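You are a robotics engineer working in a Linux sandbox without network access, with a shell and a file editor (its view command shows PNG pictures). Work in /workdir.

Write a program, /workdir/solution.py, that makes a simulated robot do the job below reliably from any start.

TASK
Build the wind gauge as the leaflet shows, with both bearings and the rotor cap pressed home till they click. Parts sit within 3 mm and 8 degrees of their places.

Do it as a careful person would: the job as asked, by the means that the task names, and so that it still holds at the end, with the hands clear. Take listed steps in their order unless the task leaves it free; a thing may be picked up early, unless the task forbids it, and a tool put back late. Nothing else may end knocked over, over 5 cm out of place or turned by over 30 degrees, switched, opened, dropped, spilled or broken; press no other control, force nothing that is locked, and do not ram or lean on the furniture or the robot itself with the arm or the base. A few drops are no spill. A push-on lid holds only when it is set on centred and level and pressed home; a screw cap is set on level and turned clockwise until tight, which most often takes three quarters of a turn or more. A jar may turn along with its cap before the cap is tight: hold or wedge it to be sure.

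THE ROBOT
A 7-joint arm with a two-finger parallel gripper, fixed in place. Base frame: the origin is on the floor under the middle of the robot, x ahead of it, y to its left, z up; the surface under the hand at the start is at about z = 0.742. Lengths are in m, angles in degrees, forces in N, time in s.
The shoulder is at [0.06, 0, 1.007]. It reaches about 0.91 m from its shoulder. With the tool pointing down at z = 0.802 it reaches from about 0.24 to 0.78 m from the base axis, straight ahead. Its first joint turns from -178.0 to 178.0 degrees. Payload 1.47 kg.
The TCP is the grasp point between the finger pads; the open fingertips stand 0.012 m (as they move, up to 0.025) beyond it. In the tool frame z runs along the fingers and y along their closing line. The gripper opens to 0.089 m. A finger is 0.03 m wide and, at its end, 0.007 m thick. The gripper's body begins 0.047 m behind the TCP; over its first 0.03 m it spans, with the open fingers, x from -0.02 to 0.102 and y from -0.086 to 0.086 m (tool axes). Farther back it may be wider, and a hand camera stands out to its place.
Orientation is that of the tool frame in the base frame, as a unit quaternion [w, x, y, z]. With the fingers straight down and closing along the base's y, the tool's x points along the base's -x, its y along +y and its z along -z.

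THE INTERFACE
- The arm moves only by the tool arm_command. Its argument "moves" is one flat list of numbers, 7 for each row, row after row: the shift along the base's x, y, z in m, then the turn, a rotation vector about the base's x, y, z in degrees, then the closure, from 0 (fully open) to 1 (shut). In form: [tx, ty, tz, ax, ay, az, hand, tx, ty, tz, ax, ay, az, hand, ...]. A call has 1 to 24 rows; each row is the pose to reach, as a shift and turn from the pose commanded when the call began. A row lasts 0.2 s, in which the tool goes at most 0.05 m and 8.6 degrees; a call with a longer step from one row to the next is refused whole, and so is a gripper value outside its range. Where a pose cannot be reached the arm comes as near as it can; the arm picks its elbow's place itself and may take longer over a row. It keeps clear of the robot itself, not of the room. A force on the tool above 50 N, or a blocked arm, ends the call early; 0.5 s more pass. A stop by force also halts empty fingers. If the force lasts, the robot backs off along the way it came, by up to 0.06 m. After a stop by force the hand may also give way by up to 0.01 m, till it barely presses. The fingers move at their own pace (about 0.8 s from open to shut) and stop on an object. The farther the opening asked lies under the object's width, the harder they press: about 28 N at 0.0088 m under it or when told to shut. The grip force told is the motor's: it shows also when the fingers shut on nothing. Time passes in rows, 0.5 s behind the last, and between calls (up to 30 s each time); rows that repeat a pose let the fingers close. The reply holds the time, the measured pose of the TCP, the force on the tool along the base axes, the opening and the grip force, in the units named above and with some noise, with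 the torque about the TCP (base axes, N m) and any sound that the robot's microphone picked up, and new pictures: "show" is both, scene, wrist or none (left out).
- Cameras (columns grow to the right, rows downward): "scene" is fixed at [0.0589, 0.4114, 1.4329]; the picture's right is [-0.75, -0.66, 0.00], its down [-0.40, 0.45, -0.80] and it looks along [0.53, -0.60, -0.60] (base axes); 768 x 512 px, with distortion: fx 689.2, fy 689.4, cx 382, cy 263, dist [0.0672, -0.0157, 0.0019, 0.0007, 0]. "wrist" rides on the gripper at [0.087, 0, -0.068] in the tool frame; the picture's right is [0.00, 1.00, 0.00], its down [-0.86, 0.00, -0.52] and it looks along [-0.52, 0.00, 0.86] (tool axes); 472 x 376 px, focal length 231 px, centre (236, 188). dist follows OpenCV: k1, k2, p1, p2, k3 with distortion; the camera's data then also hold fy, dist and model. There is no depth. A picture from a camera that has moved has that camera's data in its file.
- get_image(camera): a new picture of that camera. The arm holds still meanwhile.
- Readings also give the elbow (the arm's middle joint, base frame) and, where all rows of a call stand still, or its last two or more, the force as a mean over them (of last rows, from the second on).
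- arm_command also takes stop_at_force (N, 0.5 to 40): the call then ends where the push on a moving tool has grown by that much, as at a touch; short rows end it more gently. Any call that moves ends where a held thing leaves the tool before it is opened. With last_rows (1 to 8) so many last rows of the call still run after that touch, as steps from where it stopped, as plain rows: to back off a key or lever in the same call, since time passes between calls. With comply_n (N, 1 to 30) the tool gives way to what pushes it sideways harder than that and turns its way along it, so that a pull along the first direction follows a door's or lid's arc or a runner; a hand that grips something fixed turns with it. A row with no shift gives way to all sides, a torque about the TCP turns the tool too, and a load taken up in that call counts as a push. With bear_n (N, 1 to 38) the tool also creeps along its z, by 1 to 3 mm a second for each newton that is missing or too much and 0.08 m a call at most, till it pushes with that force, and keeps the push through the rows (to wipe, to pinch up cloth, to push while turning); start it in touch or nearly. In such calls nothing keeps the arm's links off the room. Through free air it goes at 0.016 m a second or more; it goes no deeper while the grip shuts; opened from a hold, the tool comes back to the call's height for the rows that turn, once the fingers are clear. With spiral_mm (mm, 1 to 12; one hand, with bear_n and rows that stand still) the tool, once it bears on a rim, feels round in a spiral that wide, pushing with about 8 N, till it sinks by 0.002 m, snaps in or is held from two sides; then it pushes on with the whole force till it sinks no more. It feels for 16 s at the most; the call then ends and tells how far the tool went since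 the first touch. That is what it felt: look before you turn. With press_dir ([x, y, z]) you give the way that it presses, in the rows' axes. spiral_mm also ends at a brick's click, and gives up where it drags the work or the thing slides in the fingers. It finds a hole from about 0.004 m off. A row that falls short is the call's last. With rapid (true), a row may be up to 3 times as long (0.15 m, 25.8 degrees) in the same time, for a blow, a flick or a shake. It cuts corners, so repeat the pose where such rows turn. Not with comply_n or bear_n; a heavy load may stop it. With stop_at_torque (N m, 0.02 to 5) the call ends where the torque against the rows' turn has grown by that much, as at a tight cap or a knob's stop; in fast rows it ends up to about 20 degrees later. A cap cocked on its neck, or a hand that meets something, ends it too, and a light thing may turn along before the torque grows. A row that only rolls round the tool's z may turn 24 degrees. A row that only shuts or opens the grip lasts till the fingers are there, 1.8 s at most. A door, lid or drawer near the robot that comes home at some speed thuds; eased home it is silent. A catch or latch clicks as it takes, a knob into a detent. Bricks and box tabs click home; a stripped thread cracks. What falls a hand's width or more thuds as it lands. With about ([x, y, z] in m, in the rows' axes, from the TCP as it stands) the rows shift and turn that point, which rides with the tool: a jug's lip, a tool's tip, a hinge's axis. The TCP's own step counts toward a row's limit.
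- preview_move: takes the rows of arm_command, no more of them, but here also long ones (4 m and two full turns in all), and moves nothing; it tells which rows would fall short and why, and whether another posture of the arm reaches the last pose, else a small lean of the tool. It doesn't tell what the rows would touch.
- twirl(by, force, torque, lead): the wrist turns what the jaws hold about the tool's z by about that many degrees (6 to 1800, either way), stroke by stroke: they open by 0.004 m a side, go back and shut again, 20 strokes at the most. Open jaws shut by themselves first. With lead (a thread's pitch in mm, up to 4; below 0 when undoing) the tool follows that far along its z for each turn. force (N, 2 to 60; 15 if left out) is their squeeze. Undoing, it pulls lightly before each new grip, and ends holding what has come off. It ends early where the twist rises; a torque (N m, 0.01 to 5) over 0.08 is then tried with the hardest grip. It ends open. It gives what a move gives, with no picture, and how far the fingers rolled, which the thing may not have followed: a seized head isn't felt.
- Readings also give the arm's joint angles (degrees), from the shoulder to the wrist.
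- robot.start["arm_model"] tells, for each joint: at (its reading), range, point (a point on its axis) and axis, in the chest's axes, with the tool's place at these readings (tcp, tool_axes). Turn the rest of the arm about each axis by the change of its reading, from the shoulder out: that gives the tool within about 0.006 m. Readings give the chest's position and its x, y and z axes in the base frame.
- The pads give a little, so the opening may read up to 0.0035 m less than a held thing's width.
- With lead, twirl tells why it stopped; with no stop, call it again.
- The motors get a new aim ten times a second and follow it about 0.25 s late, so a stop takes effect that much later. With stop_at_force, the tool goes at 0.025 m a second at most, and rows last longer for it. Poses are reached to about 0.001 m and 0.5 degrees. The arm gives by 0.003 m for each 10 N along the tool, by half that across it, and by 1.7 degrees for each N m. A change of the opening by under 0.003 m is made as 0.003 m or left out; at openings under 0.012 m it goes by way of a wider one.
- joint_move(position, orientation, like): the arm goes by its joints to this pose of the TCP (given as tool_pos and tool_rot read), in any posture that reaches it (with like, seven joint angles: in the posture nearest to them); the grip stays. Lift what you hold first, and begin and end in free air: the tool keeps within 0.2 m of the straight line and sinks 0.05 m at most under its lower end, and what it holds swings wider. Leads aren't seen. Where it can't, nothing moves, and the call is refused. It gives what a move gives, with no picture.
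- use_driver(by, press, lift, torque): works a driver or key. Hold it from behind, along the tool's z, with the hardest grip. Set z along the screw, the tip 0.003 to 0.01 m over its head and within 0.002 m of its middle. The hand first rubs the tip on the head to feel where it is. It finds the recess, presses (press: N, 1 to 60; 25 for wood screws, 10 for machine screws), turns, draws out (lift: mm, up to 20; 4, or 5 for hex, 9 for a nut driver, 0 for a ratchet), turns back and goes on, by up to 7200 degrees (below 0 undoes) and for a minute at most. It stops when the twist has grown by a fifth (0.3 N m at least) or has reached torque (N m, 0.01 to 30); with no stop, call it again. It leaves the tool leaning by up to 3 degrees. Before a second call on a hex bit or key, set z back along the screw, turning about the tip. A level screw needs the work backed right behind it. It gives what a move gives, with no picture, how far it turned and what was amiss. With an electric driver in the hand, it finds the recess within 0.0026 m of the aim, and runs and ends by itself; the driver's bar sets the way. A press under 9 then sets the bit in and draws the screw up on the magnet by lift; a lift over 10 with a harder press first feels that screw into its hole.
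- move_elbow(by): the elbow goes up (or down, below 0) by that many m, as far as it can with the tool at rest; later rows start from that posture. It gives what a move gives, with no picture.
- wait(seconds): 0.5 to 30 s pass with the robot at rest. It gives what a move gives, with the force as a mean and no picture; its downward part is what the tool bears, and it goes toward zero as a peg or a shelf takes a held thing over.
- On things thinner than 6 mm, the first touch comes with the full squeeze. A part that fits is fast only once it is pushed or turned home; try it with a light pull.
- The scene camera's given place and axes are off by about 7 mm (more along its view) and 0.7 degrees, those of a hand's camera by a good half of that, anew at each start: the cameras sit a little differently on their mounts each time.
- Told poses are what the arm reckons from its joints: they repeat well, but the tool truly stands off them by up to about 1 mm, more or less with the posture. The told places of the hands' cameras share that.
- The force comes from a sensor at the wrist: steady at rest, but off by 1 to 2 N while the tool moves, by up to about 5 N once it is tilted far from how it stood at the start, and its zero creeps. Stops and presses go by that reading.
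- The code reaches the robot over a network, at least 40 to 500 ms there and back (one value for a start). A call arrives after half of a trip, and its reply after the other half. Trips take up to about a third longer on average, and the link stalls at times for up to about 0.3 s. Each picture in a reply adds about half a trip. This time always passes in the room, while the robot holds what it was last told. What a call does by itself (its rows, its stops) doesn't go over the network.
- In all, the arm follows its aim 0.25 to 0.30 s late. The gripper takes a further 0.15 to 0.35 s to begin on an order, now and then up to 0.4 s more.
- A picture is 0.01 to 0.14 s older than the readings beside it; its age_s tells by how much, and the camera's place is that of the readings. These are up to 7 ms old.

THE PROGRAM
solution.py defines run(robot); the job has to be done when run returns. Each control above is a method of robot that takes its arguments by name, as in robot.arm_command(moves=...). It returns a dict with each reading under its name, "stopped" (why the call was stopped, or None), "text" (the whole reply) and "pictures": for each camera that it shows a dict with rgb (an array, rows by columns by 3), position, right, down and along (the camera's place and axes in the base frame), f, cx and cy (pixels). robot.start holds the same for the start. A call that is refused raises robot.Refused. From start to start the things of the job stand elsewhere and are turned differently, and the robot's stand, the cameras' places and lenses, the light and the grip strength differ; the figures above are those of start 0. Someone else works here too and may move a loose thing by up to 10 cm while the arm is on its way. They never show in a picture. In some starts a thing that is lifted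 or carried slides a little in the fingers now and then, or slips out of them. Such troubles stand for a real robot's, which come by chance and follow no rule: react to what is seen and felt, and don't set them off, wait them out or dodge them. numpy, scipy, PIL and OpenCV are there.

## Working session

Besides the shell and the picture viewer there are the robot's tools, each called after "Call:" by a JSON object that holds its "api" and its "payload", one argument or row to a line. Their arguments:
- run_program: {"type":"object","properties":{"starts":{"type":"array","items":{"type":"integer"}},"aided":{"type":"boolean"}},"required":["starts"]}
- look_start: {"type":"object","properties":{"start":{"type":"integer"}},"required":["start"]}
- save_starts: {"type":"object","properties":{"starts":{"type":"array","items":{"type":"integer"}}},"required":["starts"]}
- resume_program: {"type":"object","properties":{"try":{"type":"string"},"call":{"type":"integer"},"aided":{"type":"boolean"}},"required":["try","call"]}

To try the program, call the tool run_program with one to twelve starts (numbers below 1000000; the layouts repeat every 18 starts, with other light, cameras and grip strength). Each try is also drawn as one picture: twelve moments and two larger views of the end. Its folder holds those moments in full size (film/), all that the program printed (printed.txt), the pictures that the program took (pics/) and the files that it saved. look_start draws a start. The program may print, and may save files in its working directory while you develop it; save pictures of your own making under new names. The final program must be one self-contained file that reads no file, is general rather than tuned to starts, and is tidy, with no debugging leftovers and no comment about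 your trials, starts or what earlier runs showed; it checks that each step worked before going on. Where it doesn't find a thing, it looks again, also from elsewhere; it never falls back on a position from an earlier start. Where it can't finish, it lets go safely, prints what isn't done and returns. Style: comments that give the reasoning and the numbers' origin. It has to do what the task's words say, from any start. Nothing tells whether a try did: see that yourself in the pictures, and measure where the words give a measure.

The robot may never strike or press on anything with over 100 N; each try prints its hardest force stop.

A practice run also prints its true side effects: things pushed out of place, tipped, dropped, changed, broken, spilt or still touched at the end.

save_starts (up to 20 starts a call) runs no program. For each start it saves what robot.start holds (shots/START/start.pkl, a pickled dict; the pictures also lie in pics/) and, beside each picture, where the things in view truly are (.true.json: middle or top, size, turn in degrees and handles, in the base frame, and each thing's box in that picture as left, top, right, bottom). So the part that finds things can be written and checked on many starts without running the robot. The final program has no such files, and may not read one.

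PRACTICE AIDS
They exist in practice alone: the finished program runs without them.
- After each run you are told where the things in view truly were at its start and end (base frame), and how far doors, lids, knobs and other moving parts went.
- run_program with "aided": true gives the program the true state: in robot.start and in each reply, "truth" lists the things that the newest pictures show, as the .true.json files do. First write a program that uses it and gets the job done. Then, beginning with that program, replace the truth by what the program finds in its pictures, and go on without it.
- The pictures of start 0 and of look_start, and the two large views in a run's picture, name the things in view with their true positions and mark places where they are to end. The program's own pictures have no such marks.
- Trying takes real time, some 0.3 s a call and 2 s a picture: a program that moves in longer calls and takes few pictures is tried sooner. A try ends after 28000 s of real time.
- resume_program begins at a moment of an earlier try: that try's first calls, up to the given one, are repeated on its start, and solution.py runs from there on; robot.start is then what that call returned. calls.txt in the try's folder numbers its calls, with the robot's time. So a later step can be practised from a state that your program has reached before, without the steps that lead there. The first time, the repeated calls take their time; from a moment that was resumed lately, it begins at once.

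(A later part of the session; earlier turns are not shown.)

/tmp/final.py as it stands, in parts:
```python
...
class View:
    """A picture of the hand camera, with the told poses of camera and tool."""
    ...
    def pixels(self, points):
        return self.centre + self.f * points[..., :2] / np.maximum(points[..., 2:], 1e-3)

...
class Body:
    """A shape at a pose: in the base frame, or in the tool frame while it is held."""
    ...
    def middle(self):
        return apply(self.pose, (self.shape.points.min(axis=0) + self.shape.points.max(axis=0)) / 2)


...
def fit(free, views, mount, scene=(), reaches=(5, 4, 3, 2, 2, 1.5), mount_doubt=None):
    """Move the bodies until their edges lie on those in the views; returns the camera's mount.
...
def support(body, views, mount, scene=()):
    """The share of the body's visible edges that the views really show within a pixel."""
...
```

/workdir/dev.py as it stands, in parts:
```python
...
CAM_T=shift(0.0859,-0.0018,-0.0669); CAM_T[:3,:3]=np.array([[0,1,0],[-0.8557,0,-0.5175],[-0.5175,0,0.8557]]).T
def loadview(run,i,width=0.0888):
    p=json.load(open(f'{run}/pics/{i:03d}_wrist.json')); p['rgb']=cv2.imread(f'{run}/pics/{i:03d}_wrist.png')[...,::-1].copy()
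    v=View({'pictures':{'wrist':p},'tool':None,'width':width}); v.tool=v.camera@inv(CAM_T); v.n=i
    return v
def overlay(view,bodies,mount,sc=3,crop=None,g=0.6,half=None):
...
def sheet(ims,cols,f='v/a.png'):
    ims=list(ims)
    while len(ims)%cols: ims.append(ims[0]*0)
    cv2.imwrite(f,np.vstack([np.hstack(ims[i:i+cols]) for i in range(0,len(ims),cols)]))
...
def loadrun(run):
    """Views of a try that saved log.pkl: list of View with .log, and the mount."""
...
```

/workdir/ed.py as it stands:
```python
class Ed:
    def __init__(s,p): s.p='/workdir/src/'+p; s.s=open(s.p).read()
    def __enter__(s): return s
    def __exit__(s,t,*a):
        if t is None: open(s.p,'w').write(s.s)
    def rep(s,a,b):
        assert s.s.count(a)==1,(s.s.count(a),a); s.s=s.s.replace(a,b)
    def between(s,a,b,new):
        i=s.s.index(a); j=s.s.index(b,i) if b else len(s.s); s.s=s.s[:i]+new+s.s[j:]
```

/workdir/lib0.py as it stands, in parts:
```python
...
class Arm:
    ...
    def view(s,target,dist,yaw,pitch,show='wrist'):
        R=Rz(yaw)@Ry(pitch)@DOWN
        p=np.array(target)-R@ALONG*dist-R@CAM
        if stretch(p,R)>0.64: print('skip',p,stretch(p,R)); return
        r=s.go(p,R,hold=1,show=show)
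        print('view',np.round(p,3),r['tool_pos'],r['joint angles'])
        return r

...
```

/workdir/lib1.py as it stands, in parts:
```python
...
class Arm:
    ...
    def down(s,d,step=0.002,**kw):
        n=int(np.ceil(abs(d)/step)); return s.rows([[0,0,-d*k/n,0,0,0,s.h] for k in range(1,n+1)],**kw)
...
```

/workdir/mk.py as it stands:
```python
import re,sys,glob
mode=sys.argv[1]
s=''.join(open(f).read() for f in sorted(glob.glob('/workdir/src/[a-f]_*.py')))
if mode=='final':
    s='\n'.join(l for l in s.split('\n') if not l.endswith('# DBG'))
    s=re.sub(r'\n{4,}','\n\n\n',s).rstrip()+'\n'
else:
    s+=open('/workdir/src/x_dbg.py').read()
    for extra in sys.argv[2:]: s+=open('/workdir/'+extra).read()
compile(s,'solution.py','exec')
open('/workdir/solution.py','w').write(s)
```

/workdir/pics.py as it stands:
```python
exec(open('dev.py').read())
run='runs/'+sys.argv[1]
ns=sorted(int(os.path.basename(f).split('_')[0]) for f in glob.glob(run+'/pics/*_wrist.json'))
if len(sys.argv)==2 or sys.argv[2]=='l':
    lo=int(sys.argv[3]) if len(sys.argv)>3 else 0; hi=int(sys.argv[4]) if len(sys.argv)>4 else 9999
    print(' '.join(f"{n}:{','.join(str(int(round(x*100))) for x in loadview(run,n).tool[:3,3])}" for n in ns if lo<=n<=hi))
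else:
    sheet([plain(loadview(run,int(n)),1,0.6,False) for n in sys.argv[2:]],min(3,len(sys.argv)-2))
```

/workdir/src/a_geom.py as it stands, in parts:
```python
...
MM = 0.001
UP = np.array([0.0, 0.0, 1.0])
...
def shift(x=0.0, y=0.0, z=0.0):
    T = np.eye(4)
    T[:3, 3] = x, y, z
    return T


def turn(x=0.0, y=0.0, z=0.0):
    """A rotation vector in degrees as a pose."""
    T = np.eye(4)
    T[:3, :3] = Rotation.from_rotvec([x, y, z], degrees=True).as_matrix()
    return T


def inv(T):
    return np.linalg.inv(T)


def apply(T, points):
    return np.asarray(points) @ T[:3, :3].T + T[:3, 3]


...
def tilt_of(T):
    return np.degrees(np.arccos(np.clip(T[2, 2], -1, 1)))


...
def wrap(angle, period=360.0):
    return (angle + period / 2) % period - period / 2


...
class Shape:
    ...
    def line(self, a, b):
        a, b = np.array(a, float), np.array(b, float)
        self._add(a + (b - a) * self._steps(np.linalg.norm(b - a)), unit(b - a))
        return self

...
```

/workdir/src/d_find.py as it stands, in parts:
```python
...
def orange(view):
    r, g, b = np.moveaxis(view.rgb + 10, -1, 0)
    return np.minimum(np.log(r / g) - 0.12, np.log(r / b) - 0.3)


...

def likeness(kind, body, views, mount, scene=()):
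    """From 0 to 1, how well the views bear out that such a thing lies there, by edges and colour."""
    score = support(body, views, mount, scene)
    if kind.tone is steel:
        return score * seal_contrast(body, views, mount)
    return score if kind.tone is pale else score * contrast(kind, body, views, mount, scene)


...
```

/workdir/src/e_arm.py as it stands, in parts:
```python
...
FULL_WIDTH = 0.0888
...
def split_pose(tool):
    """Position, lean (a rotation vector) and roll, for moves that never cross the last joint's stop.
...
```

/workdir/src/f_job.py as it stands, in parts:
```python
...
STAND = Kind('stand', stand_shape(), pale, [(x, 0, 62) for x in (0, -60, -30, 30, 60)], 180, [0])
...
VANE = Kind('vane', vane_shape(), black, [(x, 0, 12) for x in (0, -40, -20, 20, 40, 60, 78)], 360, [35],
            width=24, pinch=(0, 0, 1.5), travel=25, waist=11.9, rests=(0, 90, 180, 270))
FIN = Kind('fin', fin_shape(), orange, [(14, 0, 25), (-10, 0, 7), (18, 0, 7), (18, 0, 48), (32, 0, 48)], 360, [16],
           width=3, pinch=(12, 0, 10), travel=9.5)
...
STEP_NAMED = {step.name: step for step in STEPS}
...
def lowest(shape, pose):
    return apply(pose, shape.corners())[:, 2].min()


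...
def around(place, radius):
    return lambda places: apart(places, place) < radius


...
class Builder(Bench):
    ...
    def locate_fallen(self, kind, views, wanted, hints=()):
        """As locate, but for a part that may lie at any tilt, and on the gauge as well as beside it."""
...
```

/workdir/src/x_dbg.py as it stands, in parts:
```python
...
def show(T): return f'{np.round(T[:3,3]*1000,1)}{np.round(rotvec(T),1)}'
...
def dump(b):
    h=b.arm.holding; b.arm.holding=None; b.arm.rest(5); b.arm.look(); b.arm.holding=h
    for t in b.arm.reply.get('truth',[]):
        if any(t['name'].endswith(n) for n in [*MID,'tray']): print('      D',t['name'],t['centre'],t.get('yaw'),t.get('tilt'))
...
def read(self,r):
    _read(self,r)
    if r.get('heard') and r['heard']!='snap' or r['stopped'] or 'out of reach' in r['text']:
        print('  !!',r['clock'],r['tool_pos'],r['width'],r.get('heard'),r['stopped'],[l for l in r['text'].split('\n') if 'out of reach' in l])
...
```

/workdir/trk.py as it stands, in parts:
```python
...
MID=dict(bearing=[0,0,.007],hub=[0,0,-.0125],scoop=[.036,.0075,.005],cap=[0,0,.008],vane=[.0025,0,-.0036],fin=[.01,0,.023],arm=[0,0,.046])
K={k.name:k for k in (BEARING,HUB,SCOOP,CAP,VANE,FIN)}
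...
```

```bash
cd /workdir && cat slides.py; cat > slides2.py <<'EOF'
exec(open('trk.py').read().split("if __name__")[0])
tot={}
for d in sorted(glob.glob('runs/0*')):
    if not os.path.exists(d+'/log.pkl'): continue
    try: L=pickle.load(open(d+'/log.pkl','rb'))[0]
    except Exception: continue
    prev=None
    for i,l in enumerate(L):
        if not isinstance(l,dict) or 'kind' not in l or not l.get('truth') or 'what' not in l: continue
        c=apply(l['tool']@l['held'],MID[l['kind']]); ts=[t for t in l['truth'] if t['name'].endswith(l['kind'])]
        if not ts: continue
        t=min(ts,key=lambda t:np.linalg.norm(c-t['centre']))
        p=apply(inv(l['tool']),t['centre']); yaw=wrap(t['yaw']-split_pose(l['tool'])[5])
        if l['what']=='grip': tot[l['kind']]=tot.get(l['kind'],0)+1
        elif prev is not None and 2.0<np.linalg.norm(p-prev[0])*1000<30:
            print(d[5:],l['kind'],'lean',round(np.degrees(np.arcsin(l['tool'][2,0]))),'tool',((p-prev[0])*1000).round(1),'world',(l['tool'][:3,:3]@(p-prev[0])*1000).round(1),'tilt',prev[2],t['tilt'],'dyaw',round(wrap(yaw-prev[1])),prev[3])
        prev=(p,yaw,t['tilt'],l['what'])
print(tot)
EOF
python3 slides2.py | tail -70
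```

```text
exec(open('dev.py').read())
for d in sorted(glob.glob(f'runs/{sys.argv[1]}_*')):
    L,m=pickle.load(open(d+'/log.pkl','rb')); prev=None
    for i,l in enumerate(L):
        if 'kind' not in l or not l['truth']: continue
        ts=[t for t in l['truth'] if t['name'].endswith(l['kind'])]
        if not ts: continue
        t=min(ts,key=lambda t:np.linalg.norm(l['tool'][:3,3]-t['centre']))
        cur=(apply(inv(l['tool']),t['centre'])*1000,t['tilt'],wrap(t['yaw']-yaw_of(l['tool']@l['held'])),l['clock'])
        if l['what']=='grip': t0=l['clock']
        elif np.linalg.norm(cur[0]-prev[0])>1.5 or abs(wrap(cur[2]-prev[2]))>2.5:
            print(d[9:],i,l['kind'],l['what'],f'{prev[3]-t0:.0f}-{cur[3]-t0:.0f}s',(cur[0]-prev[0]).round(1),'tilt',prev[1],cur[1],'dyaw',round(wrap(cur[2]-prev[2]),1))
        prev=cur
014_start158 vane lean 49 tool [-1.4  0.3  1.5] world [-0.2 -0.3 -2. ] tilt 1 1 dyaw 4 lift
014_start158 vane lean 49 tool [-4.5 -0.5  4.2] world [ 0.5 -0.1 -6.1] tilt 1 1 dyaw 2 over
014_start158 vane lean 48 tool [-3.3  0.9  2.1] world [-1.   0.4 -3.9] tilt 1 2 dyaw -1 over
015_start103 bearing lean 0 tool [-0.4  0.2  4.5] world [-0.3 -0.3 -4.5] tilt 0 0 dyaw 1 lift
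015_start103 bearing lean 0 tool [-0.1  0.4  3. ] world [-0.  -0.4 -3. ] tilt 0 0 dyaw 1 lift
015_start110 bearing lean 0 tool [-0.4 -0.2  4.3] world [-0.2  0.4 -4.3] tilt 0 0 dyaw 2 grip
015_start144 scoop lean -1 tool [-2.2  0.4  0.3] world [-2.   1.  -0.3] tilt 1 2 dyaw 0 lift
015_start144 scoop lean -3 tool [-1.8  0.2  0.9] world [-1.7  0.8 -0.8] tilt 0 3 dyaw 0 lift
015_start155 bearing lean 0 tool [-0.5  0.   4.4] world [-0.5 -0.  -4.4] tilt 0 0 dyaw 5 lift
015_start155 hub lean 9 tool [-0.3 -0.2  3.3] world [ 0.2  0.3 -3.3] tilt 0 2 dyaw -5 lift
015_start17 hub lean 9 tool [ 0.7 -0.5  2. ] world [ 0.9  0.7 -1.9] tilt 0 0 dyaw -1 over
015_start17 scoop lean -1 tool [-0.1 -0.6  2.3] world [ 0.3 -0.5 -2.3] tilt 0 2 dyaw 1 lift
015_start17 fin lean 12 tool [-0.5  0.3  3.1] world [ 0.3  0.1 -3.1] tilt 0 0 dyaw 0 grip
015_start3 scoop lean -1 tool [-2.  -1.3 -0. ] world [-1.1  2.1  0.1] tilt 0 3 dyaw 1 lift
015_start3 scoop lean -1 tool [-2.4  1.5 -0.7] world [1.3 2.4 0.7] tilt 0 2 dyaw 0 lift
015_start3 vane lean 36 tool [-0.2  0.4  2.8] world [-0.4 -1.5 -2.4] tilt 1 2 dyaw -2 lift
017_start103 scoop lean -2 tool [-1.5 -0.1  1.6] world [ 1.   1.1 -1.5] tilt 0 1 dyaw 0 grip
017_start110 bearing lean 0 tool [0.3 0.5 2.4] world [ 0.2 -0.6 -2.4] tilt 0 0 dyaw 2 grip
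017_start110 scoop lean 0 tool [0.3 0.1 2.3] world [ 0.1  0.3 -2.3] tilt 0 3 dyaw 0 grip
017_start110 scoop lean -1 tool [1.  1.  4.7] world [-1.4  0.5 -4.7] tilt 0 5 dyaw 0 grip
017_start16 bearing lean 0 tool [0.4 0.6 4.4] world [ 0.6 -0.4 -4.4] tilt 0 0 dyaw 4 grip
019_start211 scoop lean -1 tool [-0.3  0.1  2.2] world [-0.3  0.1 -2.2] tilt 0 3 dyaw 0 grip
019_start212 vane lean 36 tool [-3.7  0.   1.5] world [-0.1  2.1 -3.4] tilt 2 1 dyaw -3 over
019_start217 fin lean -6 tool [ 0.6 -0.3  6. ] world [-0.2  0.  -6. ] tilt 0 1 dyaw -1 grip
019_start220 scoop lean -1 tool [ 1.6 -1.3 -0.3] world [2.  0.4 0.3] tilt 0 2 dyaw 0 grip
019_start220 scoop lean -1 tool [ 0.5 -1.4  2.3] world [ 0.4 -1.4 -2.4] tilt 0 4 dyaw 0 grip
019_start220 cap lean 1 tool [ 0.9 -0.2  4. ] world [ 0.9  0.3 -4. ] tilt 0 1 dyaw -1 grip
022_start225 vane lean 42 tool [-2.3 -0.2  4.4] world [-0.  -1.2 -4.8] tilt 1 3 dyaw -1 grip
023_start212 scoop lean 1 tool [-0.7  1.1  2.5] world [ 1.1 -0.8 -2.5] tilt 0 4 dyaw 0 grip
025_start231 scoop lean -1 tool [1.  1.1 1.8] world [ 0.2 -1.4 -1.9] tilt 0 3 dyaw -1 grip
025_start231 vane lean 21 tool [-0.1 -1.4  2.5] world [ 1.4 -0.9 -2.4] tilt 1 3 dyaw 4 grip
025_start232 scoop lean 22 tool [-1.1 -0.3  2.1] world [-0.2 -0.3 -2.4] tilt 0 4 dyaw -1 grip
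025_start234 scoop lean -1 tool [1.3 0.3 4.5] world [-1.3 -0.1 -4.5] tilt 0 6 dyaw 0 grip
025_start236 cap lean 1 tool [-0.4 -0.6  5.1] world [-0.4  0.6 -5.1] tilt 0 0 dyaw -1 grip
025_start239 scoop lean 0 tool [ 0.6 -0.4  2.6] world [ 0.8  0.2 -2.6] tilt 0 3 dyaw 0 grip
025_start239 fin lean -6 tool [0.8 0.2 3.8] world [ 0.2  0.4 -3.9] tilt 1 2 dyaw 0 over
026_start231 hub lean 34 tool [-0.4  2.2 -1. ] world [ 0.6 -2.3  0.6] tilt 55 0 dyaw 7 grip
026_start231 hub lean 5 tool [-0.2  1.6  1.2] world [-0.7 -1.4 -1.2] tilt 55 1 dyaw 6 grip
026_start231 hub lean 35 tool [-0.6  1.5 -1.5] world [-0.1 -2.   0.9] tilt 55 0 dyaw 7 grip
029_start228 bearing lean 0 tool [-1.1  1.1  4.8] world [-0.9 -1.3 -4.8] tilt 0 1 dyaw 2 grip
034_start250 vane lean 0 tool [-1.5 -0.4  6.2] world [ 6.  -2.1 -0.5] tilt 0 1 dyaw -7 over
041_start324 scoop lean 0 tool [-0.5  0.7  2.4] world [ 0.7 -0.6 -2.4] tilt 0 4 dyaw 0 grip
041_start324 fin lean -7 tool [ 0.5 -0.8  3.7] world [-0.7  0.1 -3.7] tilt 2 1 dyaw 0 over
041_start331 scoop lean 0 tool [-0.3 -0.5  2.5] world [-0.5 -0.3 -2.5] tilt 0 3 dyaw 0 grip
041_start331 vane lean 51 tool [-4.   0.   2.8] world [-0.1  0.3 -4.9] tilt 2 2 dyaw 3 grip
{'bearing': 286, 'hub': 100, 'scoop': 164, 'cap': 91, 'vane': 122, 'fin': 64}
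```

```bash
cd /workdir && awk 'NR>=490&&NR<=560{printf "%s:%.1f ",$1,$2-p}{p=$2}' runs/040_start327/calls.txt; echo; echo; awk 'NR>=460&&NR<=520{printf "%s:%.1f ",$1,$2-p}{p=$2}' runs/040_start325/calls.txt; python3 pics.py 040_start327 529 539 546 570 626 767
```

```text
490:1.0 491:1.8 492:0.8 493:1.1 494:0.9 495:1.1 496:0.9 497:0.8 498:1.5 499:1.2 500:1.3 501:1.2 502:1.3 503:1.2 504:1.2 505:1.3 506:1.2 507:1.3 508:1.2 509:1.1 510:1.0 511:0.9 512:0.8 513:1.9 514:1.1 515:1.0 516:1.7 517:1.2 518:0.9 519:1.1 520:0.9 521:0.8 522:0.9 523:0.8 524:1.5 525:1.2 526:1.3 527:1.2 528:1.3 529:1.2 530:1.3 531:1.2 532:1.3 533:1.2 534:1.3 535:1.0 536:3.0 537:0.9 538:1.7 539:0.8 540:28.2 541:2.7 542:1.0 543:0.8 544:1.9 545:1.9 546:1.7 547:1.6 548:1.1 549:0.9 550:1.1 551:0.8 552:0.9 553:0.8 554:0.9 555:1.4 556:1.3 557:1.2 558:1.3 559:1.2 560:1.3 

460:1.2 461:1.8 462:1.9 463:1.4 464:1.1 465:1.3 466:1.0 467:1.1 468:1.1 469:1.0 470:1.0 471:1.6 472:1.5 473:1.5 474:1.5 475:1.4 476:1.5 477:1.5 478:1.5 479:1.4 480:1.5 481:1.3 482:1.3 483:1.2 484:1.1 485:2.1 486:1.5 487:1.8 488:1.0 489:1.4 490:1.0 491:2.4 492:3.4 493:1.0 494:2.0 495:1.3 496:27.7 497:1.0 498:2.4 499:1.8 500:2.2 501:1.4 502:2.9 503:1.0 504:2.9 505:1.0 506:2.8 507:1.1 508:2.7 509:1.9 510:15.4 511:1.0 512:2.8 513:1.1 514:2.5 515:1.1 516:28.7 517:1.1 518:2.1 519:1.0 520:14.8 
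```

View /workdir/v/a.png

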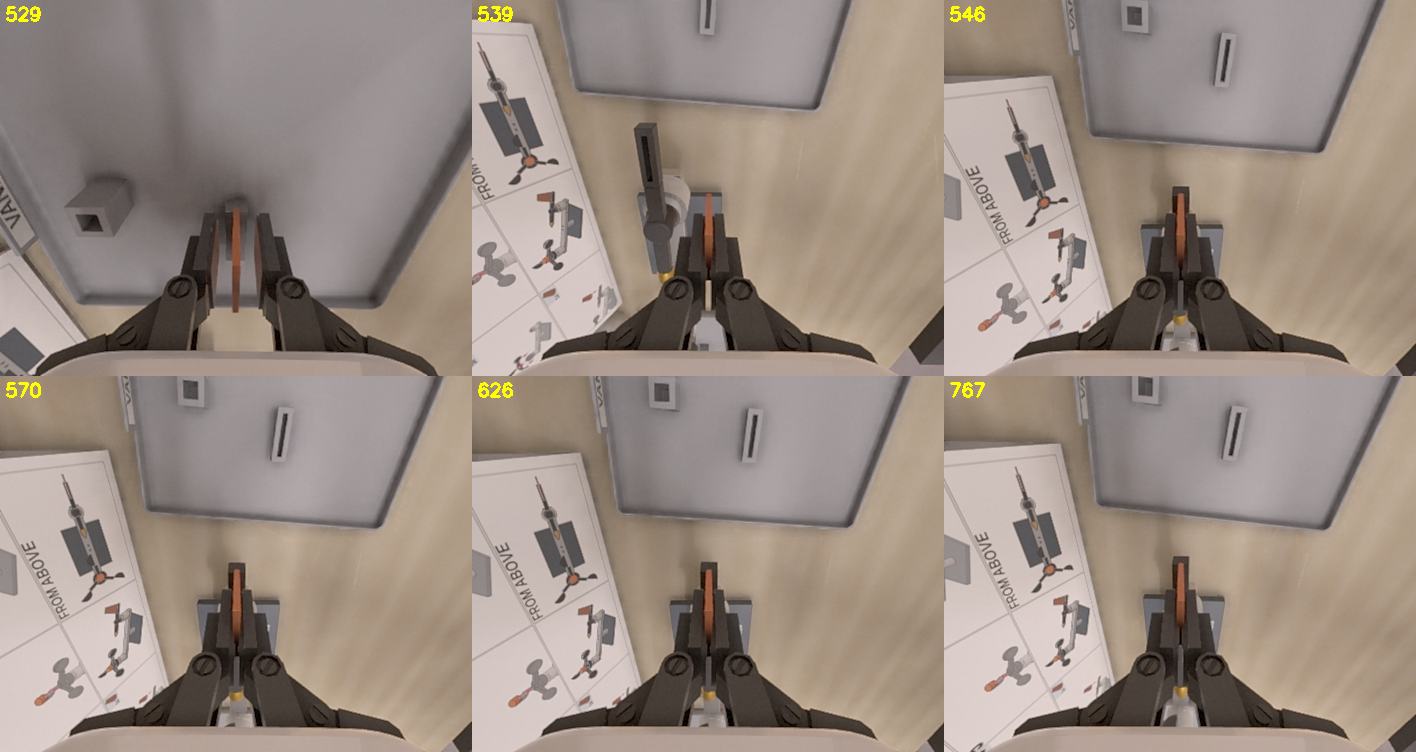

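Call:
{"api": "resume_program", "payload": {
  "try": "040_start327",
  "call": 497,
  "aided": true
}}

```text
start 327: the program crashed; ended at 849 s after 0 calls; force stops 0; side effects: wg fin is still touched; picture: runs/042_start327/film.png
truly, at the start (base frame, m): wind gauge arm middle [0.656, -0.17, 0.78], turned -92.0 degrees; rotor hub middle [0.691, 0.199, 0.773], turned -92.0 degrees; wind scoop middle [0.721, 0.107, 0.759], turned -92.0 degrees; wind scoop middle [0.646, 0.109, 0.759], turned -92.0 degrees; wind scoop middle [0.571, 0.111, 0.759], turned -92.0 degrees; wind vane middle [0.681, -0.471, 0.766], turned -96.0 degrees; tail fin middle [0.609, -0.445, 0.774], turned -96.0 degrees; sealed bearing middle [0.541, -0.418, 0.745], turned -96.0 degrees; sealed bearing middle [0.533, -0.492, 0.745], turned -96.0 degrees; rotor cap middle [0.591, 0.202, 0.746], turned -92.0 degrees; rotor parts tray middle [0.639, 0.13, 0.751], turned -92.0 degrees
truly, at the end (base frame, m): wind gauge arm middle [0.656, -0.17, 0.78], turned -92.0 degrees; rotor hub middle [0.659, -0.06, 0.84], turned -89.0 degrees; wind scoop middle [0.667, -0.11, 0.857], turned -89.0 degrees; wind scoop middle [0.611, -0.043, 0.857], turned 151.0 degrees; wind scoop middle [0.698, -0.028, 0.857], turned 31.0 degrees; wind vane middle [0.653, -0.283, 0.833], turned -92.0 degrees; tail fin middle [0.65, -0.352, 0.877], turned -92.0 degrees; sealed bearing middle [0.653, -0.28, 0.828], turned -96.0 degrees; rotor cap middle [0.659, -0.06, 0.872], turned -174.0 degrees; vane parts tray middle [0.611, -0.465, 0.751], turned -96.0 degrees; wind gauge leaflet middle [0.874, -0.222, 0.867], turned -92.0 degrees
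Traceback (most recent call last):
  File "solution.py", line 1752, in run
    b=Builder(robot); a=b.arm
  File "solution.py", line 1740, in init
    def init(self,robot): B.append(self); _init(self,robot)
                                          ~~~~~^^^^^^^^^^^^
  File "solution.py", line 1166, in __init__
    super().__init__(robot)
    ~~~~~~~~~~~~~~~~^^^^^^^
  File "solution.py", line 961, in __init__
    self.arm = Arm(robot)
               ~~~^^^^^^^
  File "solution.py", line 686, in __init__
    self.lens = inv(self.tool) @ View(self.reply).camera
                                 ~~~~^^^^^^^^^^^^
  File "solution.py", line 288, in __init__
    picture = reply['pictures']['wrist']
              ~~~~~~~~~~~~~~~~~^^^^^^^^^
KeyError: 'wrist'
```

Call:
{"api": "resume_program", "payload": {
  "try": "040_start325",
  "call": 470,
  "aided": true
}}

```text
start 325: the program crashed; ended at 934 s after 0 calls; force stops 0; side effects: wg fin is still touched; picture: runs/043_start325/film.png
truly, at the start (base frame, m): wind gauge arm middle [0.649, -0.178, 0.789], turned -98.0 degrees; rotor hub middle [0.723, 0.185, 0.782], turned -98.0 degrees; wind scoop middle [0.743, 0.091, 0.768], turned -98.0 degrees; wind scoop middle [0.669, 0.101, 0.768], turned -98.0 degrees; wind scoop middle [0.595, 0.111, 0.768], turned -98.0 degrees; wind vane middle [0.633, -0.457, 0.775], turned -90.0 degrees; tail fin middle [0.558, -0.439, 0.783], turned -91.0 degrees; sealed bearing middle [0.488, -0.418, 0.754], turned -91.0 degrees; sealed bearing middle [0.487, -0.493, 0.754], turned -91.0 degrees; rotor cap middle [0.624, 0.198, 0.755], turned -98.0 degrees
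truly, at the end (base frame, m): wind gauge arm middle [0.649, -0.178, 0.789], turned -98.0 degrees; rotor hub middle [0.664, -0.07, 0.849], turned -99.0 degrees; wind scoop middle [0.664, -0.12, 0.866], turned -99.0 degrees; wind scoop middle [0.621, -0.044, 0.866], turned 141.0 degrees; wind scoop middle [0.708, -0.045, 0.866], turned 21.0 degrees; wind vane middle [0.634, -0.29, 0.842], turned -98.0 degrees; tail fin middle [0.624, -0.359, 0.887], turned -99.0 degrees; sealed bearing middle [0.635, -0.287, 0.837], turned -87.0 degrees; rotor cap middle [0.664, -0.07, 0.881], turned -172.0 degrees; vane parts tray middle [0.562, -0.458, 0.76], turned -91.0 degrees; wind gauge leaflet middle [0.858, -0.279, 0.876], turned -101.0 degrees
Traceback (most recent call last):
  File "solution.py", line 1752, in run
    b=Builder(robot); a=b.arm
  File "solution.py", line 1740, in init
    def init(self,robot): B.append(self); _init(self,robot)
                                          ~~~~~^^^^^^^^^^^^
  File "solution.py", line 1166, in __init__
    super().__init__(robot)
    ~~~~~~~~~~~~~~~~^^^^^^^
  File "solution.py", line 961, in __init__
    self.arm = Arm(robot)
               ~~~^^^^^^^
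  File "solution.py", line 686, in __init__
    self.lens = inv(self.tool) @ View(self.reply).camera
                                 ~~~~^^^^^^^^^^^^
  File "solution.py", line 288, in __init__
    picture = reply['pictures']['wrist']
              ~~~~~~~~~~~~~~~~~^^^^^^^^^
KeyError: 'wrist'
```

```bash
cd /workdir && python3 pics.py 040_start325 499 509 515 536 540 542 545 547 550 && python3 -c "
import cv2; im=cv2.imread('v/a.png'); cv2.imwrite('v/a.png',cv2.resize(im,None,fx=0.85,fy=0.85,interpolation=cv2.INTER_AREA))"
```

```text
(no output)
```

View /workdir/v/a.png

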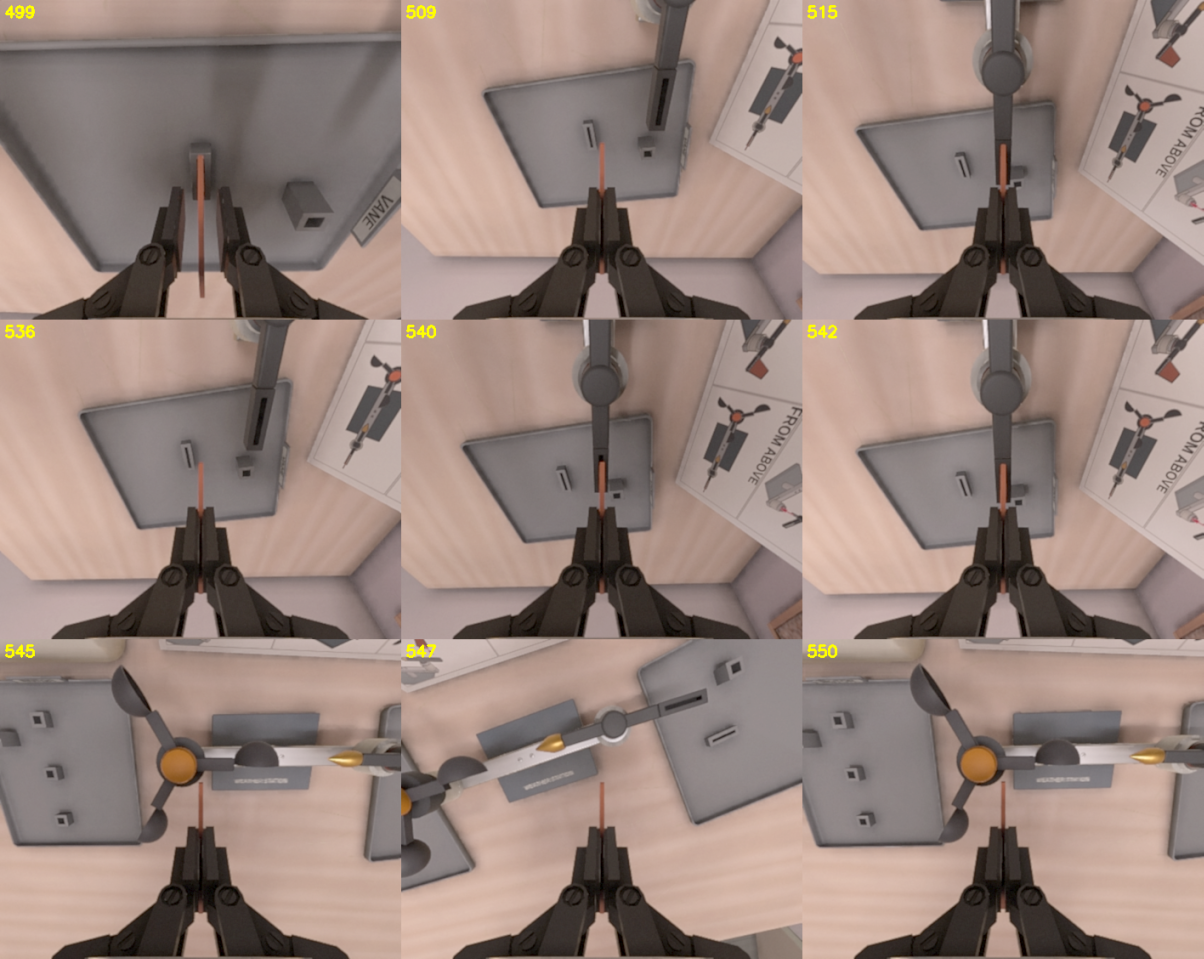

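```bash
cd /workdir && cat > probe.py <<'EOF'

def run(robot):
    c=1.0 if robot.start['grip_force']>5 else 1-robot.start['width']/FULL_WIDTH
    robot.start=robot.arm_command(moves=[0,0,0,0,0,0,max(c,0)],show='both')
    b=Builder(robot); a=b.arm
    print('tool',split_pose(a.tool).round(4),a.width,a.force,a.reply['grip_force'])
    for t in a.reply['truth']:
        if any(t['name'].endswith(n) for n in ('vane','fin','bearing','arm')): print(t['name'],t['centre'],t.get('yaw'),t.get('tilt'),t.get('size'),(apply(inv(a.tool),t['centre'])*1000).round(1))
EOF
python3 mk.py debug probe.py; sed -n '/== fin [0-9]/,$p' runs/041_start327/printed.txt | cut -c1-420 | head -12;  sed -n '/== fin [0-9]/,$p' runs/041_start325/printed.txt | cut -c1-420 | head -12; cat > t.py <<'EOF'
exec(open('trk.py').read().split("if __name__")[0])
for d in ('041_start327','041_start325'):
    L=pickle.load(open('runs/'+d+'/log.pkl','rb'))[0]
    for l in L:
        if l.get('kind')=='fin':
            t=[t for t in l['truth'] if t['name'].endswith('fin')][0]; print(d,l['what'],split_pose(l['tool']).round(4),t['centre'],(apply(inv(l['tool']),t['centre'])*1000).round(1))
    print([(t['name'],t['centre']) for t in L[-1]['truth'] if t['name'][-3:] in('fin','ane')])
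EOF
python3 t.py
```

```text
== fin 782.8
  places [0.72, 0.21, 0.21, 0.16]
  found [0.8, 0.16, 0.14, 0.12, 0.11]  T tilt 0 err [-0.6  0.2 -0.4] -0.5
  grasp 0 0 [0.632, 0.627] [0.032, 0.08]
  near 0.89  T tilt 0 err [-0.4  0.2 -0.3] 0.4
  near 0.91  T tilt 0 err [-0.4  0.3 -0.2] 0.2
  T tilt 0 err [ 0.8  0.  -0.3] 0.2
   stand 0.83 1 [-0.4  0.2]   vane 0.79 1 [ 0.5 -0.1]   best [ 0.   0.1 -0. ] [ 0.1 -0.   0.2] 0.95  T tilt 1 err [-0.4  0.6 -0.1] -0.6
   stand 0.84 1 [0.2 0.1]   vane 0.8 1 [0.1 0. ]   best [ 0.  -0.1 -0. ] [ 0.1  0.  -0.1] 0.93  T tilt 1 err [-0.4  0.3  0.2] 0.0
   stand 0.84 1 [0.1 0.2]   vane 0.81 1 [-0.  -0.4]   best [ 0.   0.2 -0. ] [0.  0.  0.2] 0.93  T tilt 1 err [ 0.1 -0.1 -0.1] -0.8
  in  . . . . . . . . . . [-0.  -0.3 -1.1]F[ 0.1 -0.7  2.1] [-0.  -0.3 -1.1]F[ 0.1 -2.7  3.6]
   stand 0.73 2 [ 0.1 -0.2]   vane 0.74 2 [-0.7 -0.3]   best [ 0.  -0.1 -0.4] [ 0.7  0.7 -0.4] 0.72  result [-0.2 -0.2 -0.3][-0.7  0.7 -0.3] 0.72  T tilt 2 err [-0.5  0.8  0.3] 0.0
== fin 911.6
  places [0.73, 0.34, 0.31, 0.27]
  found [0.82, 0.14, 0.12, 0.12, 0.09]  T tilt 0 err [-0.3  0.2 -0.3] 0.3
  grasp 180 -6 [0.57, 0.597] [0.034, 0.058]
  near 0.99  T tilt 0 err [-0.   0.1 -0.2] -0.1
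  near 0.88  T tilt 0 err [-0.4 -0.4 -0.1] -0.3
  T tilt 0 err [ 0.  -0.5 -0. ] -0.3
   stand 0.69 0 [ 0.4 -0.4]   vane 0.93 1 [-0.3  0.1]   best [-0.  -0.3 -0. ] [ 0.1 -0.  -0.1] 1.0  T tilt 1 err [-0.6 -0.1  0.3] 0.5
   stand 0.77 1 [ 0.3 -0.2]   vane 0.82 2 [ 0.2 -0. ]   best [-0.   0.2 -0. ] [-0.4 -0.   0.3] 0.74  T tilt 1 err [-0.4 -0.2  0.1] -0.3
   stand 0.79 1 [ 0.4 -0.1]   vane 0.89 3 [ 0.1 -0.1]   best [-0.   0.3 -0. ] [-0.3  0.  -0.6] 0.79  T tilt 0 err [-0.3 -0.8  0.2] 0.7
  in  . . . . . . . . . . [-0.7 -0.1 -0.1]F[-0.3 -2.2  1.9] [-0.5 -0.5 -0.4]F[-0.8 -2.1  3.7]
   stand 0.62 2 [-0.6  0.7]   vane 0.62 2 [-1.1 -0.6]   best [-0.3  0.3  0.4] [-0.3 -1.1 -1.2] 0.76  result [-0.4  0.4  0.5][ 1.7  0.1 -0.4] 0.77  T tilt 3 err [0.4 0.8 0.1] -1.1
041_start327 grip [  0.6085  -0.447    0.7849   0.0768  -0.0851 -95.8381] [0.608, -0.445, 0.774] [-1.9  0.7 10.9]
041_start327 over [  0.6126  -0.3113   0.9191  -0.6412   0.3378 -92.4309] [0.613, -0.31, 0.908] [-1.4 -0.4 11.1]
041_start327 over [  0.6494  -0.3527   0.9184  -0.3323  -0.4806 -91.9448] [0.65, -0.351, 0.907] [-1.8 -0.4 11.4]
041_start327 over [  0.65    -0.353    0.9041  -0.4177  -0.5585 -92.5136] [0.65, -0.351, 0.893] [-2.1  0.2 11.1]
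[('wind vane', [0.652, -0.283, 0.833]), ('tail fin', [0.651, -0.354, 0.875])]
041_start325 grip [ 0.556  -0.4379  0.7959 -5.9992  0.068  88.7016] [0.556, -0.438, 0.783] [ 1.2 -0.  12.8]
041_start325 over [ 0.5808 -0.3923  0.9312 -6.7512  1.0955 82.4474] [0.581, -0.393, 0.918] [ 0.9  0.3 13.2]
041_start325 over [ 0.6246 -0.3587  0.929  -5.5209  0.0197 82.8575] [0.625, -0.359, 0.916] [ 1.   0.3 13. ]
041_start325 over [ 0.6245 -0.3592  0.9151 -5.7379  0.4681 82.2855] [0.625, -0.359, 0.902] [ 1.6  0.4 13. ]
[('wind vane', [0.634, -0.29, 0.842]), ('tail fin', [0.623, -0.361, 0.884])]
```

Call:
{"api": "resume_program", "payload": {
  "try": "040_start327",
  "call": 497,
  "aided": true
}}

```text
start 327: the program ran to its end; ended at 850 s after 1 calls; force stops 0; side effects: wg fin is still touched; picture: runs/044_start327/film.png
truly, at the start (base frame, m): wind gauge arm middle [0.656, -0.17, 0.78], turned -92.0 degrees; rotor hub middle [0.691, 0.199, 0.773], turned -92.0 degrees; wind scoop middle [0.721, 0.107, 0.759], turned -92.0 degrees; wind scoop middle [0.646, 0.109, 0.759], turned -92.0 degrees; wind scoop middle [0.571, 0.111, 0.759], turned -92.0 degrees; wind vane middle [0.681, -0.471, 0.766], turned -96.0 degrees; tail fin middle [0.609, -0.445, 0.774], turned -96.0 degrees; sealed bearing middle [0.541, -0.418, 0.745], turned -96.0 degrees; sealed bearing middle [0.533, -0.492, 0.745], turned -96.0 degrees; rotor cap middle [0.591, 0.202, 0.746], turned -92.0 degrees; rotor parts tray middle [0.639, 0.13, 0.751], turned -92.0 degrees
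truly, at the end (base frame, m): wind gauge arm middle [0.656, -0.17, 0.78], turned -92.0 degrees; rotor hub middle [0.659, -0.06, 0.84], turned -89.0 degrees; wind scoop middle [0.667, -0.11, 0.857], turned -89.0 degrees; wind scoop middle [0.611, -0.043, 0.857], turned 151.0 degrees; wind scoop middle [0.698, -0.028, 0.857], turned 31.0 degrees; wind vane middle [0.653, -0.283, 0.833], turned -92.0 degrees; tail fin middle [0.65, -0.352, 0.877], turned -92.0 degrees; sealed bearing middle [0.653, -0.28, 0.828], turned -96.0 degrees; rotor cap middle [0.659, -0.06, 0.872], turned -174.0 degrees; vane parts tray middle [0.611, -0.465, 0.751], turned -96.0 degrees; wind gauge leaflet middle [0.874, -0.222, 0.867], turned -92.0 degrees
tool [  0.6494  -0.3528   0.9023  -1.065   -0.5447 -92.4309] 0.0027 [-0.32 -1.46  0.78] 24.9
wind gauge arm [0.656, -0.17, 0.78] -92.0 0 [0.26, 0.11, 0.092] [-185.1    2.4  118.9]
wind vane [0.653, -0.283, 0.833] -92.0 2 [0.161, 0.024, 0.048] [-71.1   0.1  68. ]
tail fin [0.65, -0.352, 0.877] -92.0 1 [0.06, 0.003, 0.065] [-1.3 -0.3 25.3]
sealed bearing [0.653, -0.28, 0.828] -96.0 0 [0.03, 0.03, 0.014] [-74.2   0.2  73. ]
```

Call:
{"api": "resume_program", "payload": {
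  "try": "040_start325",
  "call": 470,
  "aided": true
}}

```text
start 325: the program ran to its end; ended at 935 s after 1 calls; force stops 0; side effects: wg fin is still touched; picture: runs/045_start325/film.png
truly, at the start (base frame, m): wind gauge arm middle [0.649, -0.178, 0.789], turned -98.0 degrees; rotor hub middle [0.723, 0.185, 0.782], turned -98.0 degrees; wind scoop middle [0.743, 0.091, 0.768], turned -98.0 degrees; wind scoop middle [0.669, 0.101, 0.768], turned -98.0 degrees; wind scoop middle [0.595, 0.111, 0.768], turned -98.0 degrees; wind vane middle [0.633, -0.457, 0.775], turned -90.0 degrees; tail fin middle [0.558, -0.439, 0.783], turned -91.0 degrees; sealed bearing middle [0.488, -0.418, 0.754], turned -91.0 degrees; sealed bearing middle [0.487, -0.493, 0.754], turned -91.0 degrees; rotor cap middle [0.624, 0.198, 0.755], turned -98.0 degrees
truly, at the end (base frame, m): wind gauge arm middle [0.649, -0.178, 0.789], turned -98.0 degrees; rotor hub middle [0.664, -0.07, 0.849], turned -99.0 degrees; wind scoop middle [0.664, -0.12, 0.866], turned -99.0 degrees; wind scoop middle [0.621, -0.044, 0.866], turned 141.0 degrees; wind scoop middle [0.708, -0.045, 0.866], turned 21.0 degrees; wind vane middle [0.634, -0.29, 0.842], turned -98.0 degrees; tail fin middle [0.624, -0.359, 0.887], turned -99.0 degrees; sealed bearing middle [0.635, -0.287, 0.837], turned -87.0 degrees; rotor cap middle [0.664, -0.07, 0.881], turned -172.0 degrees; vane parts tray middle [0.562, -0.458, 0.76], turned -91.0 degrees; wind gauge leaflet middle [0.858, -0.279, 0.876], turned -101.0 degrees
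tool [ 0.6239 -0.3575  0.9129 -6.3311  0.1424 81.5512] 0.0029 [-0.46  0.83 -0.4 ] 24.7
wind gauge arm [0.649, -0.178, 0.789] -98.0 0 [0.26, 0.11, 0.092] [193.7  -3.1 103.3]
wind vane [0.634, -0.29, 0.842] -98.0 0 [0.161, 0.024, 0.048] [75.6 -0.9 63. ]
tail fin [0.624, -0.359, 0.887] -99.0 1 [0.06, 0.003, 0.065] [ 1.4 -0.  25.9]
sealed bearing [0.635, -0.287, 0.837] -87.0 0 [0.03, 0.03, 0.014] [79.2 -0.4 67.6]
```

```bash
cd /workdir && python3 pics.py 040_start324 l 600 800; python3 pics.py 040_start324 540 573 608 645 664 695 && python3 -c "
import cv2; im=cv2.imread('v/a.png'); cv2.imwrite('v/a.png',cv2.resize(im,None,fx=0.9,fy=0.9,interpolation=cv2.INTER_AREA))"
```

```text
600:50,-21,93 608:49,-28,82 645:40,-20,93 649:49,-24,93 653:53,-15,93 657:45,-11,93 664:46,-12,82 675:39,-18,93 679:47,-21,93 683:51,-12,93 687:43,-8,93 695:46,-18,82 705:39,-18,93 709:48,-21,93 713:51,-12,93 717:43,-8,93 724:46,-12,82 735:39,-18,93 741:48,-21,93 745:51,-12,93 749:43,-8,93 761:39,-19,93 767:47,-23,93 771:51,-14,93 775:43,-10,93 782:46,-12,82 794:39,-18,93 800:47,-21,93
```

View /workdir/v/a.png

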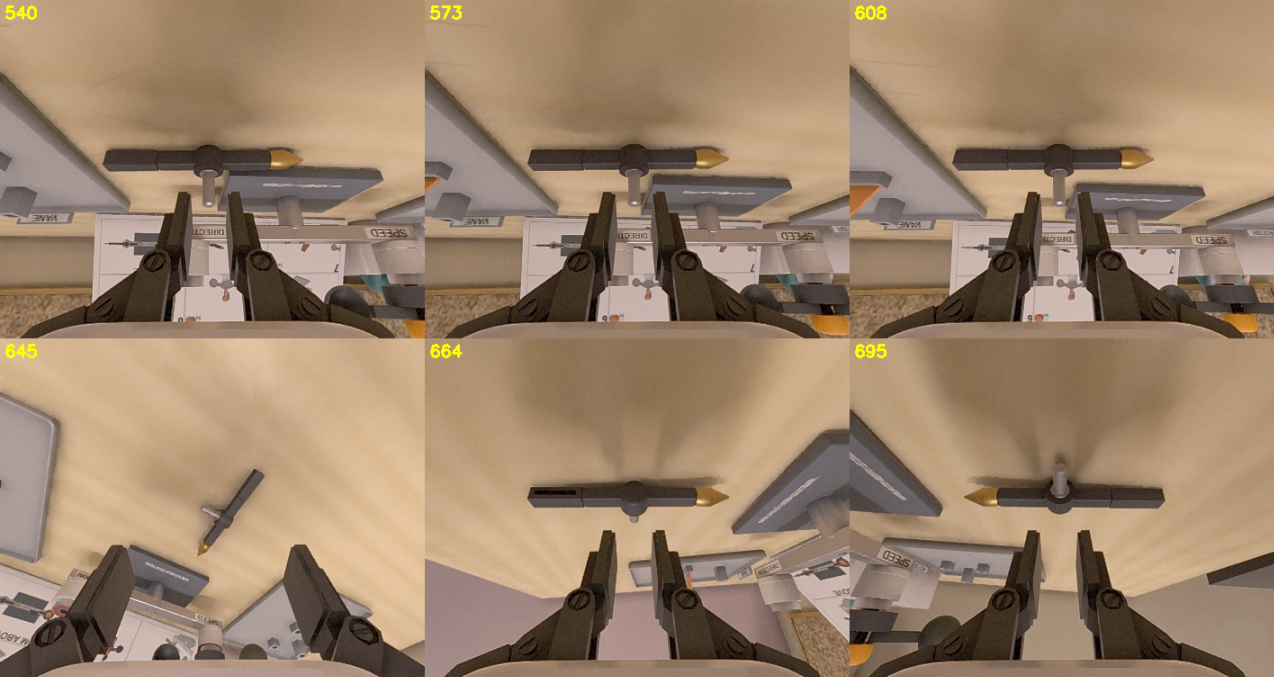

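```bash
cd /workdir && cat > fk.py <<'EOF'
exec(open('trk.py').read().split("if __name__")[0])
def fake(logrun,upto=None):
    L,m=pickle.load(open(f'runs/{logrun}/log.pkl','rb'))[:2]
    b=Builder.__new__(Builder); b.mount=m; b.places={k:[] for k in K.values()}
    built=L[-1]['built']; b.built={}
    for n,p in built.items():
        if n in (upto or ()): continue
        b.built[n]=Body(STAND.shape if n=='stand' else STEP_NAMED[n].kind.shape,p.copy())
    b.table=built['stand'][2,3]
    return b
EOF
cat > t.py <<'EOF'
exec(open('fk.py').read())
b=fake('041_start324',('vane','fin'))
vs=[loadview('runs/040_start324',n) for n in (675,679,683,687)]
f=b.locate_fallen(VANE,vs,around(np.array([0.462,-0.162,0.75]),0.2))
p=f[0][1]; print(show(p.pose),tilt_of(p.pose),lowest(VANE.shape,p.pose)-b.table)
ims=[overlay(v,[p],b.mount,2,p.middle(),half=90) for v in vs]
for roll in range(0,360,30):
    pose=p.pose@shift(z=VANE.waist)@turn(x=roll)@shift(z=-VANE.waist)
    q=Body(VANE.shape,pose); fit([(q,(3,3,3,8,8,8))],vs,b.mount,b.built.values())
    print(roll,round(tilt_of(q.pose)),round(support(q,vs,b.mount),2),round(likeness(VANE,q,vs,b.mount),2),round(lowest(VANE.shape,q.pose)-b.table,4))
sheet(ims,4)
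EOF
python3 t.py
```

```text
  fallen [0.69, 0.38, 0.27, 0.23][ 465.66 -147.55  763.04] [  7.45 175.74  -1.44] 175.79371050558208 -0.0007783947698382088
0 176 0.69 0.69 -0.0009
30 146 0.47 0.47 -0.0009
60 114 0.49 0.49 -0.0036
90 89 0.64 0.64 -0.0003
120 67 0.5 0.5 -0.0071
150 27 0.44 0.44 -0.0259
180 4 0.68 0.68 -0.0278
210 37 0.47 0.47 -0.0217
240 67 0.54 0.54 -0.0067
270 92 0.8 0.8 -0.0004
300 116 0.48 0.48 -0.0021
330 145 0.46 0.46 -0.0011
```

```bash
cd /workdir && cat > /tmp/e.py <<'EOF'
from ed import Ed
with Ed('d_find.py') as e:
    e.rep('''def likeness(''','''def fin_slide(fin, view, mount):
    """How far the held fin has slid down. Edge-on it is a stripe up the picture, and only that stripe's end tells."""
    to_camera = inv(view.camera @ mount) @ view.tool
    column, row = np.rint(view.pixels(apply(to_camera, [0.015, 0, 0.021]))).astype(int)  # at the pads' corners
    tone = cv2.blur(orange(view), (3, 1))[row::-1]
    stripe = tone - np.maximum(np.roll(tone, 7, axis=1), np.roll(tone, -7, axis=1))
    profile = stripe[:80, column - 2:column + 3].max(axis=1)
    end = row - np.argmax(np.cumsum(profile - 0.4 * np.median(profile[:8]))) - 0.5
    slides = np.arange(-15, 25) * MM
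    corners = apply(to_camera @ fin.pose, fin.shape.corners() - slides[:, None, None] * UP)
    return slides[np.argmin(np.abs(view.pixels(corners)[..., 1].min(axis=1) - end))]


def likeness(''')
EOF
PYTHONPATH=. python3 /tmp/e.py; cat > fins.py <<'EOF'
exec(open('trk.py').read().split("if __name__")[0])
if not os.path.exists('fins.pkl'):
    D=[]
    for d in sorted(glob.glob('runs/0*')):
        if not os.path.exists(d+'/log.pkl') or int(d[5:8])<16: continue
        L=pickle.load(open(d+'/log.pkl','rb'))[0]
        if not any(l.get('kind')=='fin' and l.get('truth') for l in L): continue
        vs,m=loadrun(d)
        for v in vs:
            l=v.log
            if l.get('kind')!='fin' or not l['truth']: continue
            t=[t for t in l['truth'] if t['name'].endswith('fin')]
            if not t: continue
            if l['what']=='grip': h=l['held'].copy(); continue
            true=(apply(v.tool@h,MID['fin'])-t[0]['centre'])[2]
            D.append((d[5:],v.n,v.rgb.astype(np.uint8),v.camera,v.f,v.centre,v.tool,h,m,true))
    pickle.dump(D,open('fins.pkl','wb'))
D=pickle.load(open('fins.pkl','rb')); E=[]; last=None
def mk(rgb,cam,f,c,tool):
    v=View.__new__(View); v.rgb=rgb.astype(np.float32); v.camera=cam; v.f=f; v.centre=c; v.tool=tool; return v
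for d,n,rgb,cam,f,c,tool,h,m,true in D:
    s=fin_slide(Body(FIN.shape,h,True),mk(rgb,cam,f,c,tool),m)
    if d!=last: print(' |',d[:3]+d[9:],'AB'[int(h[0,0]>0)],end=' ')
    last=d; print(f'{(s-true)*1000:.0f}'+(f'({true*1000:.0f})' if abs(true)>.002 else ''),end=' '); E.append((s-true)*1000)
print(); print(np.percentile(E,[0,2,10,50,90,98,100]))
for a,b,ns in (('040_start325','041_start325',(509,513,515,536,540,542)),('040_start327','041_start327',(539,544,546,564,568,570,596,601,603))):
    h,m=[(x[7],x[8]) for x in D if x[0]==b][0]; x=[x for x in D if x[0]==b][0]; CAM_T=inv(x[6])@x[3]
    print([round(fin_slide(Body(FIN.shape,h,True),loadview('runs/'+a,n),m)*1000) for n in ns])
EOF
python3 fins.py
```

```text
 | 017103 B 2 -1  | 017110 A -1 -1  | 017144 A 2 1  | 017200 A 0 -1  | 017201 B 2 1  | 017203 B 3 3 3 1 3 4 3 4  | 017205 B 5 2  | 017206 B 1 2  | 0179 B 3 2  | 019209 A 0 -0  | 019210 A 0 -1  | 019211 B 0 0  | 019213 A 1 -1  | 019214 A -1 -0  | 019215 A -0 -1  | 019216 A 1 2  | 019217 A 2(5) 2(4)  | 019218 A 1 0  | 019219 B 1 1  | 019220 B 1 2  | 022212 B 0 6 3  | 022225 A -1 1 0  | 023212 B -2 2 -0  | 023226 A -2 1 1  | 025230 B -1 2 2  | 025231 A 3 0 1  | 025232 A -3 -2 -2  | 025233 A 2 4 3  | 025234 A 0 -0 -0  | 025235 A -2 -0 -1  | 025236 A -3 1 1  | 025237 B 1 2 3  | 025238 A -2 4 2  | 025239 A 2 4(3) 4(3)  | 025240 A 5(-2) 7 6  | 025241 B -4 -1 0  | 034248 B -1 3 1  | 034250 A 5(-4) 7(-4) 7(-4)  | 037253 A -1 2 1  | 038251 A 1 1 1  | 038256 B -2 -0 0  | 039254 A -4 -0 -1  | 039257 A -1 -0 -0  | 039258 A -3 -0 -1  | 041324 A -2 0(4) -2(5)  | 041325 A -0 2 2  | 041327 B 0 2 2  | 041331 B 1 5 2 
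[-4.1125 -2.7872 -1.5103  0.8825  3.8135  6.158   6.7845]
[10, 14, 10, 10, 14, 10]
[14, 15, 15, 14, 15, 15, 14, 15, 15]
```

```bash
cd /workdir && cat > t.py <<'EOF'
exec(open('fins.py').read().split("for d,n,rgb,cam")[0])
ims=[]
for name in ('025_start240','034_start250','022_start212','039_start254','025_start241','041_start331','025_start232','025_start238'):
  for d,n,rgb,cam,f,c,tool,h,m,true in [x for x in D if x[0]==name][:3]:
    v=mk(rgb,cam,f,c,tool); P=inv(cam@m)@tool@h@shift(z=-true)
    px=v.pixels(apply(P,FIN.shape.corners())); top=px[np.argmin(px[:,1])]
    x0,y0=int(top[0])-12,int(top[1])-15
    im=cv2.resize((255*(rgb[y0:y0+45,x0:x0+24,::-1]/255.)**0.6).astype(np.uint8),None,fx=5,fy=5,interpolation=cv2.INTER_NEAREST)
    y=int((top[1]-y0+0.5)*5); cv2.line(im,(0,y),(20,y),(0,255,0),1); ims.append(im)
sheet(ims,12)
EOF
python3 t.py
```

```text
(no output)
```

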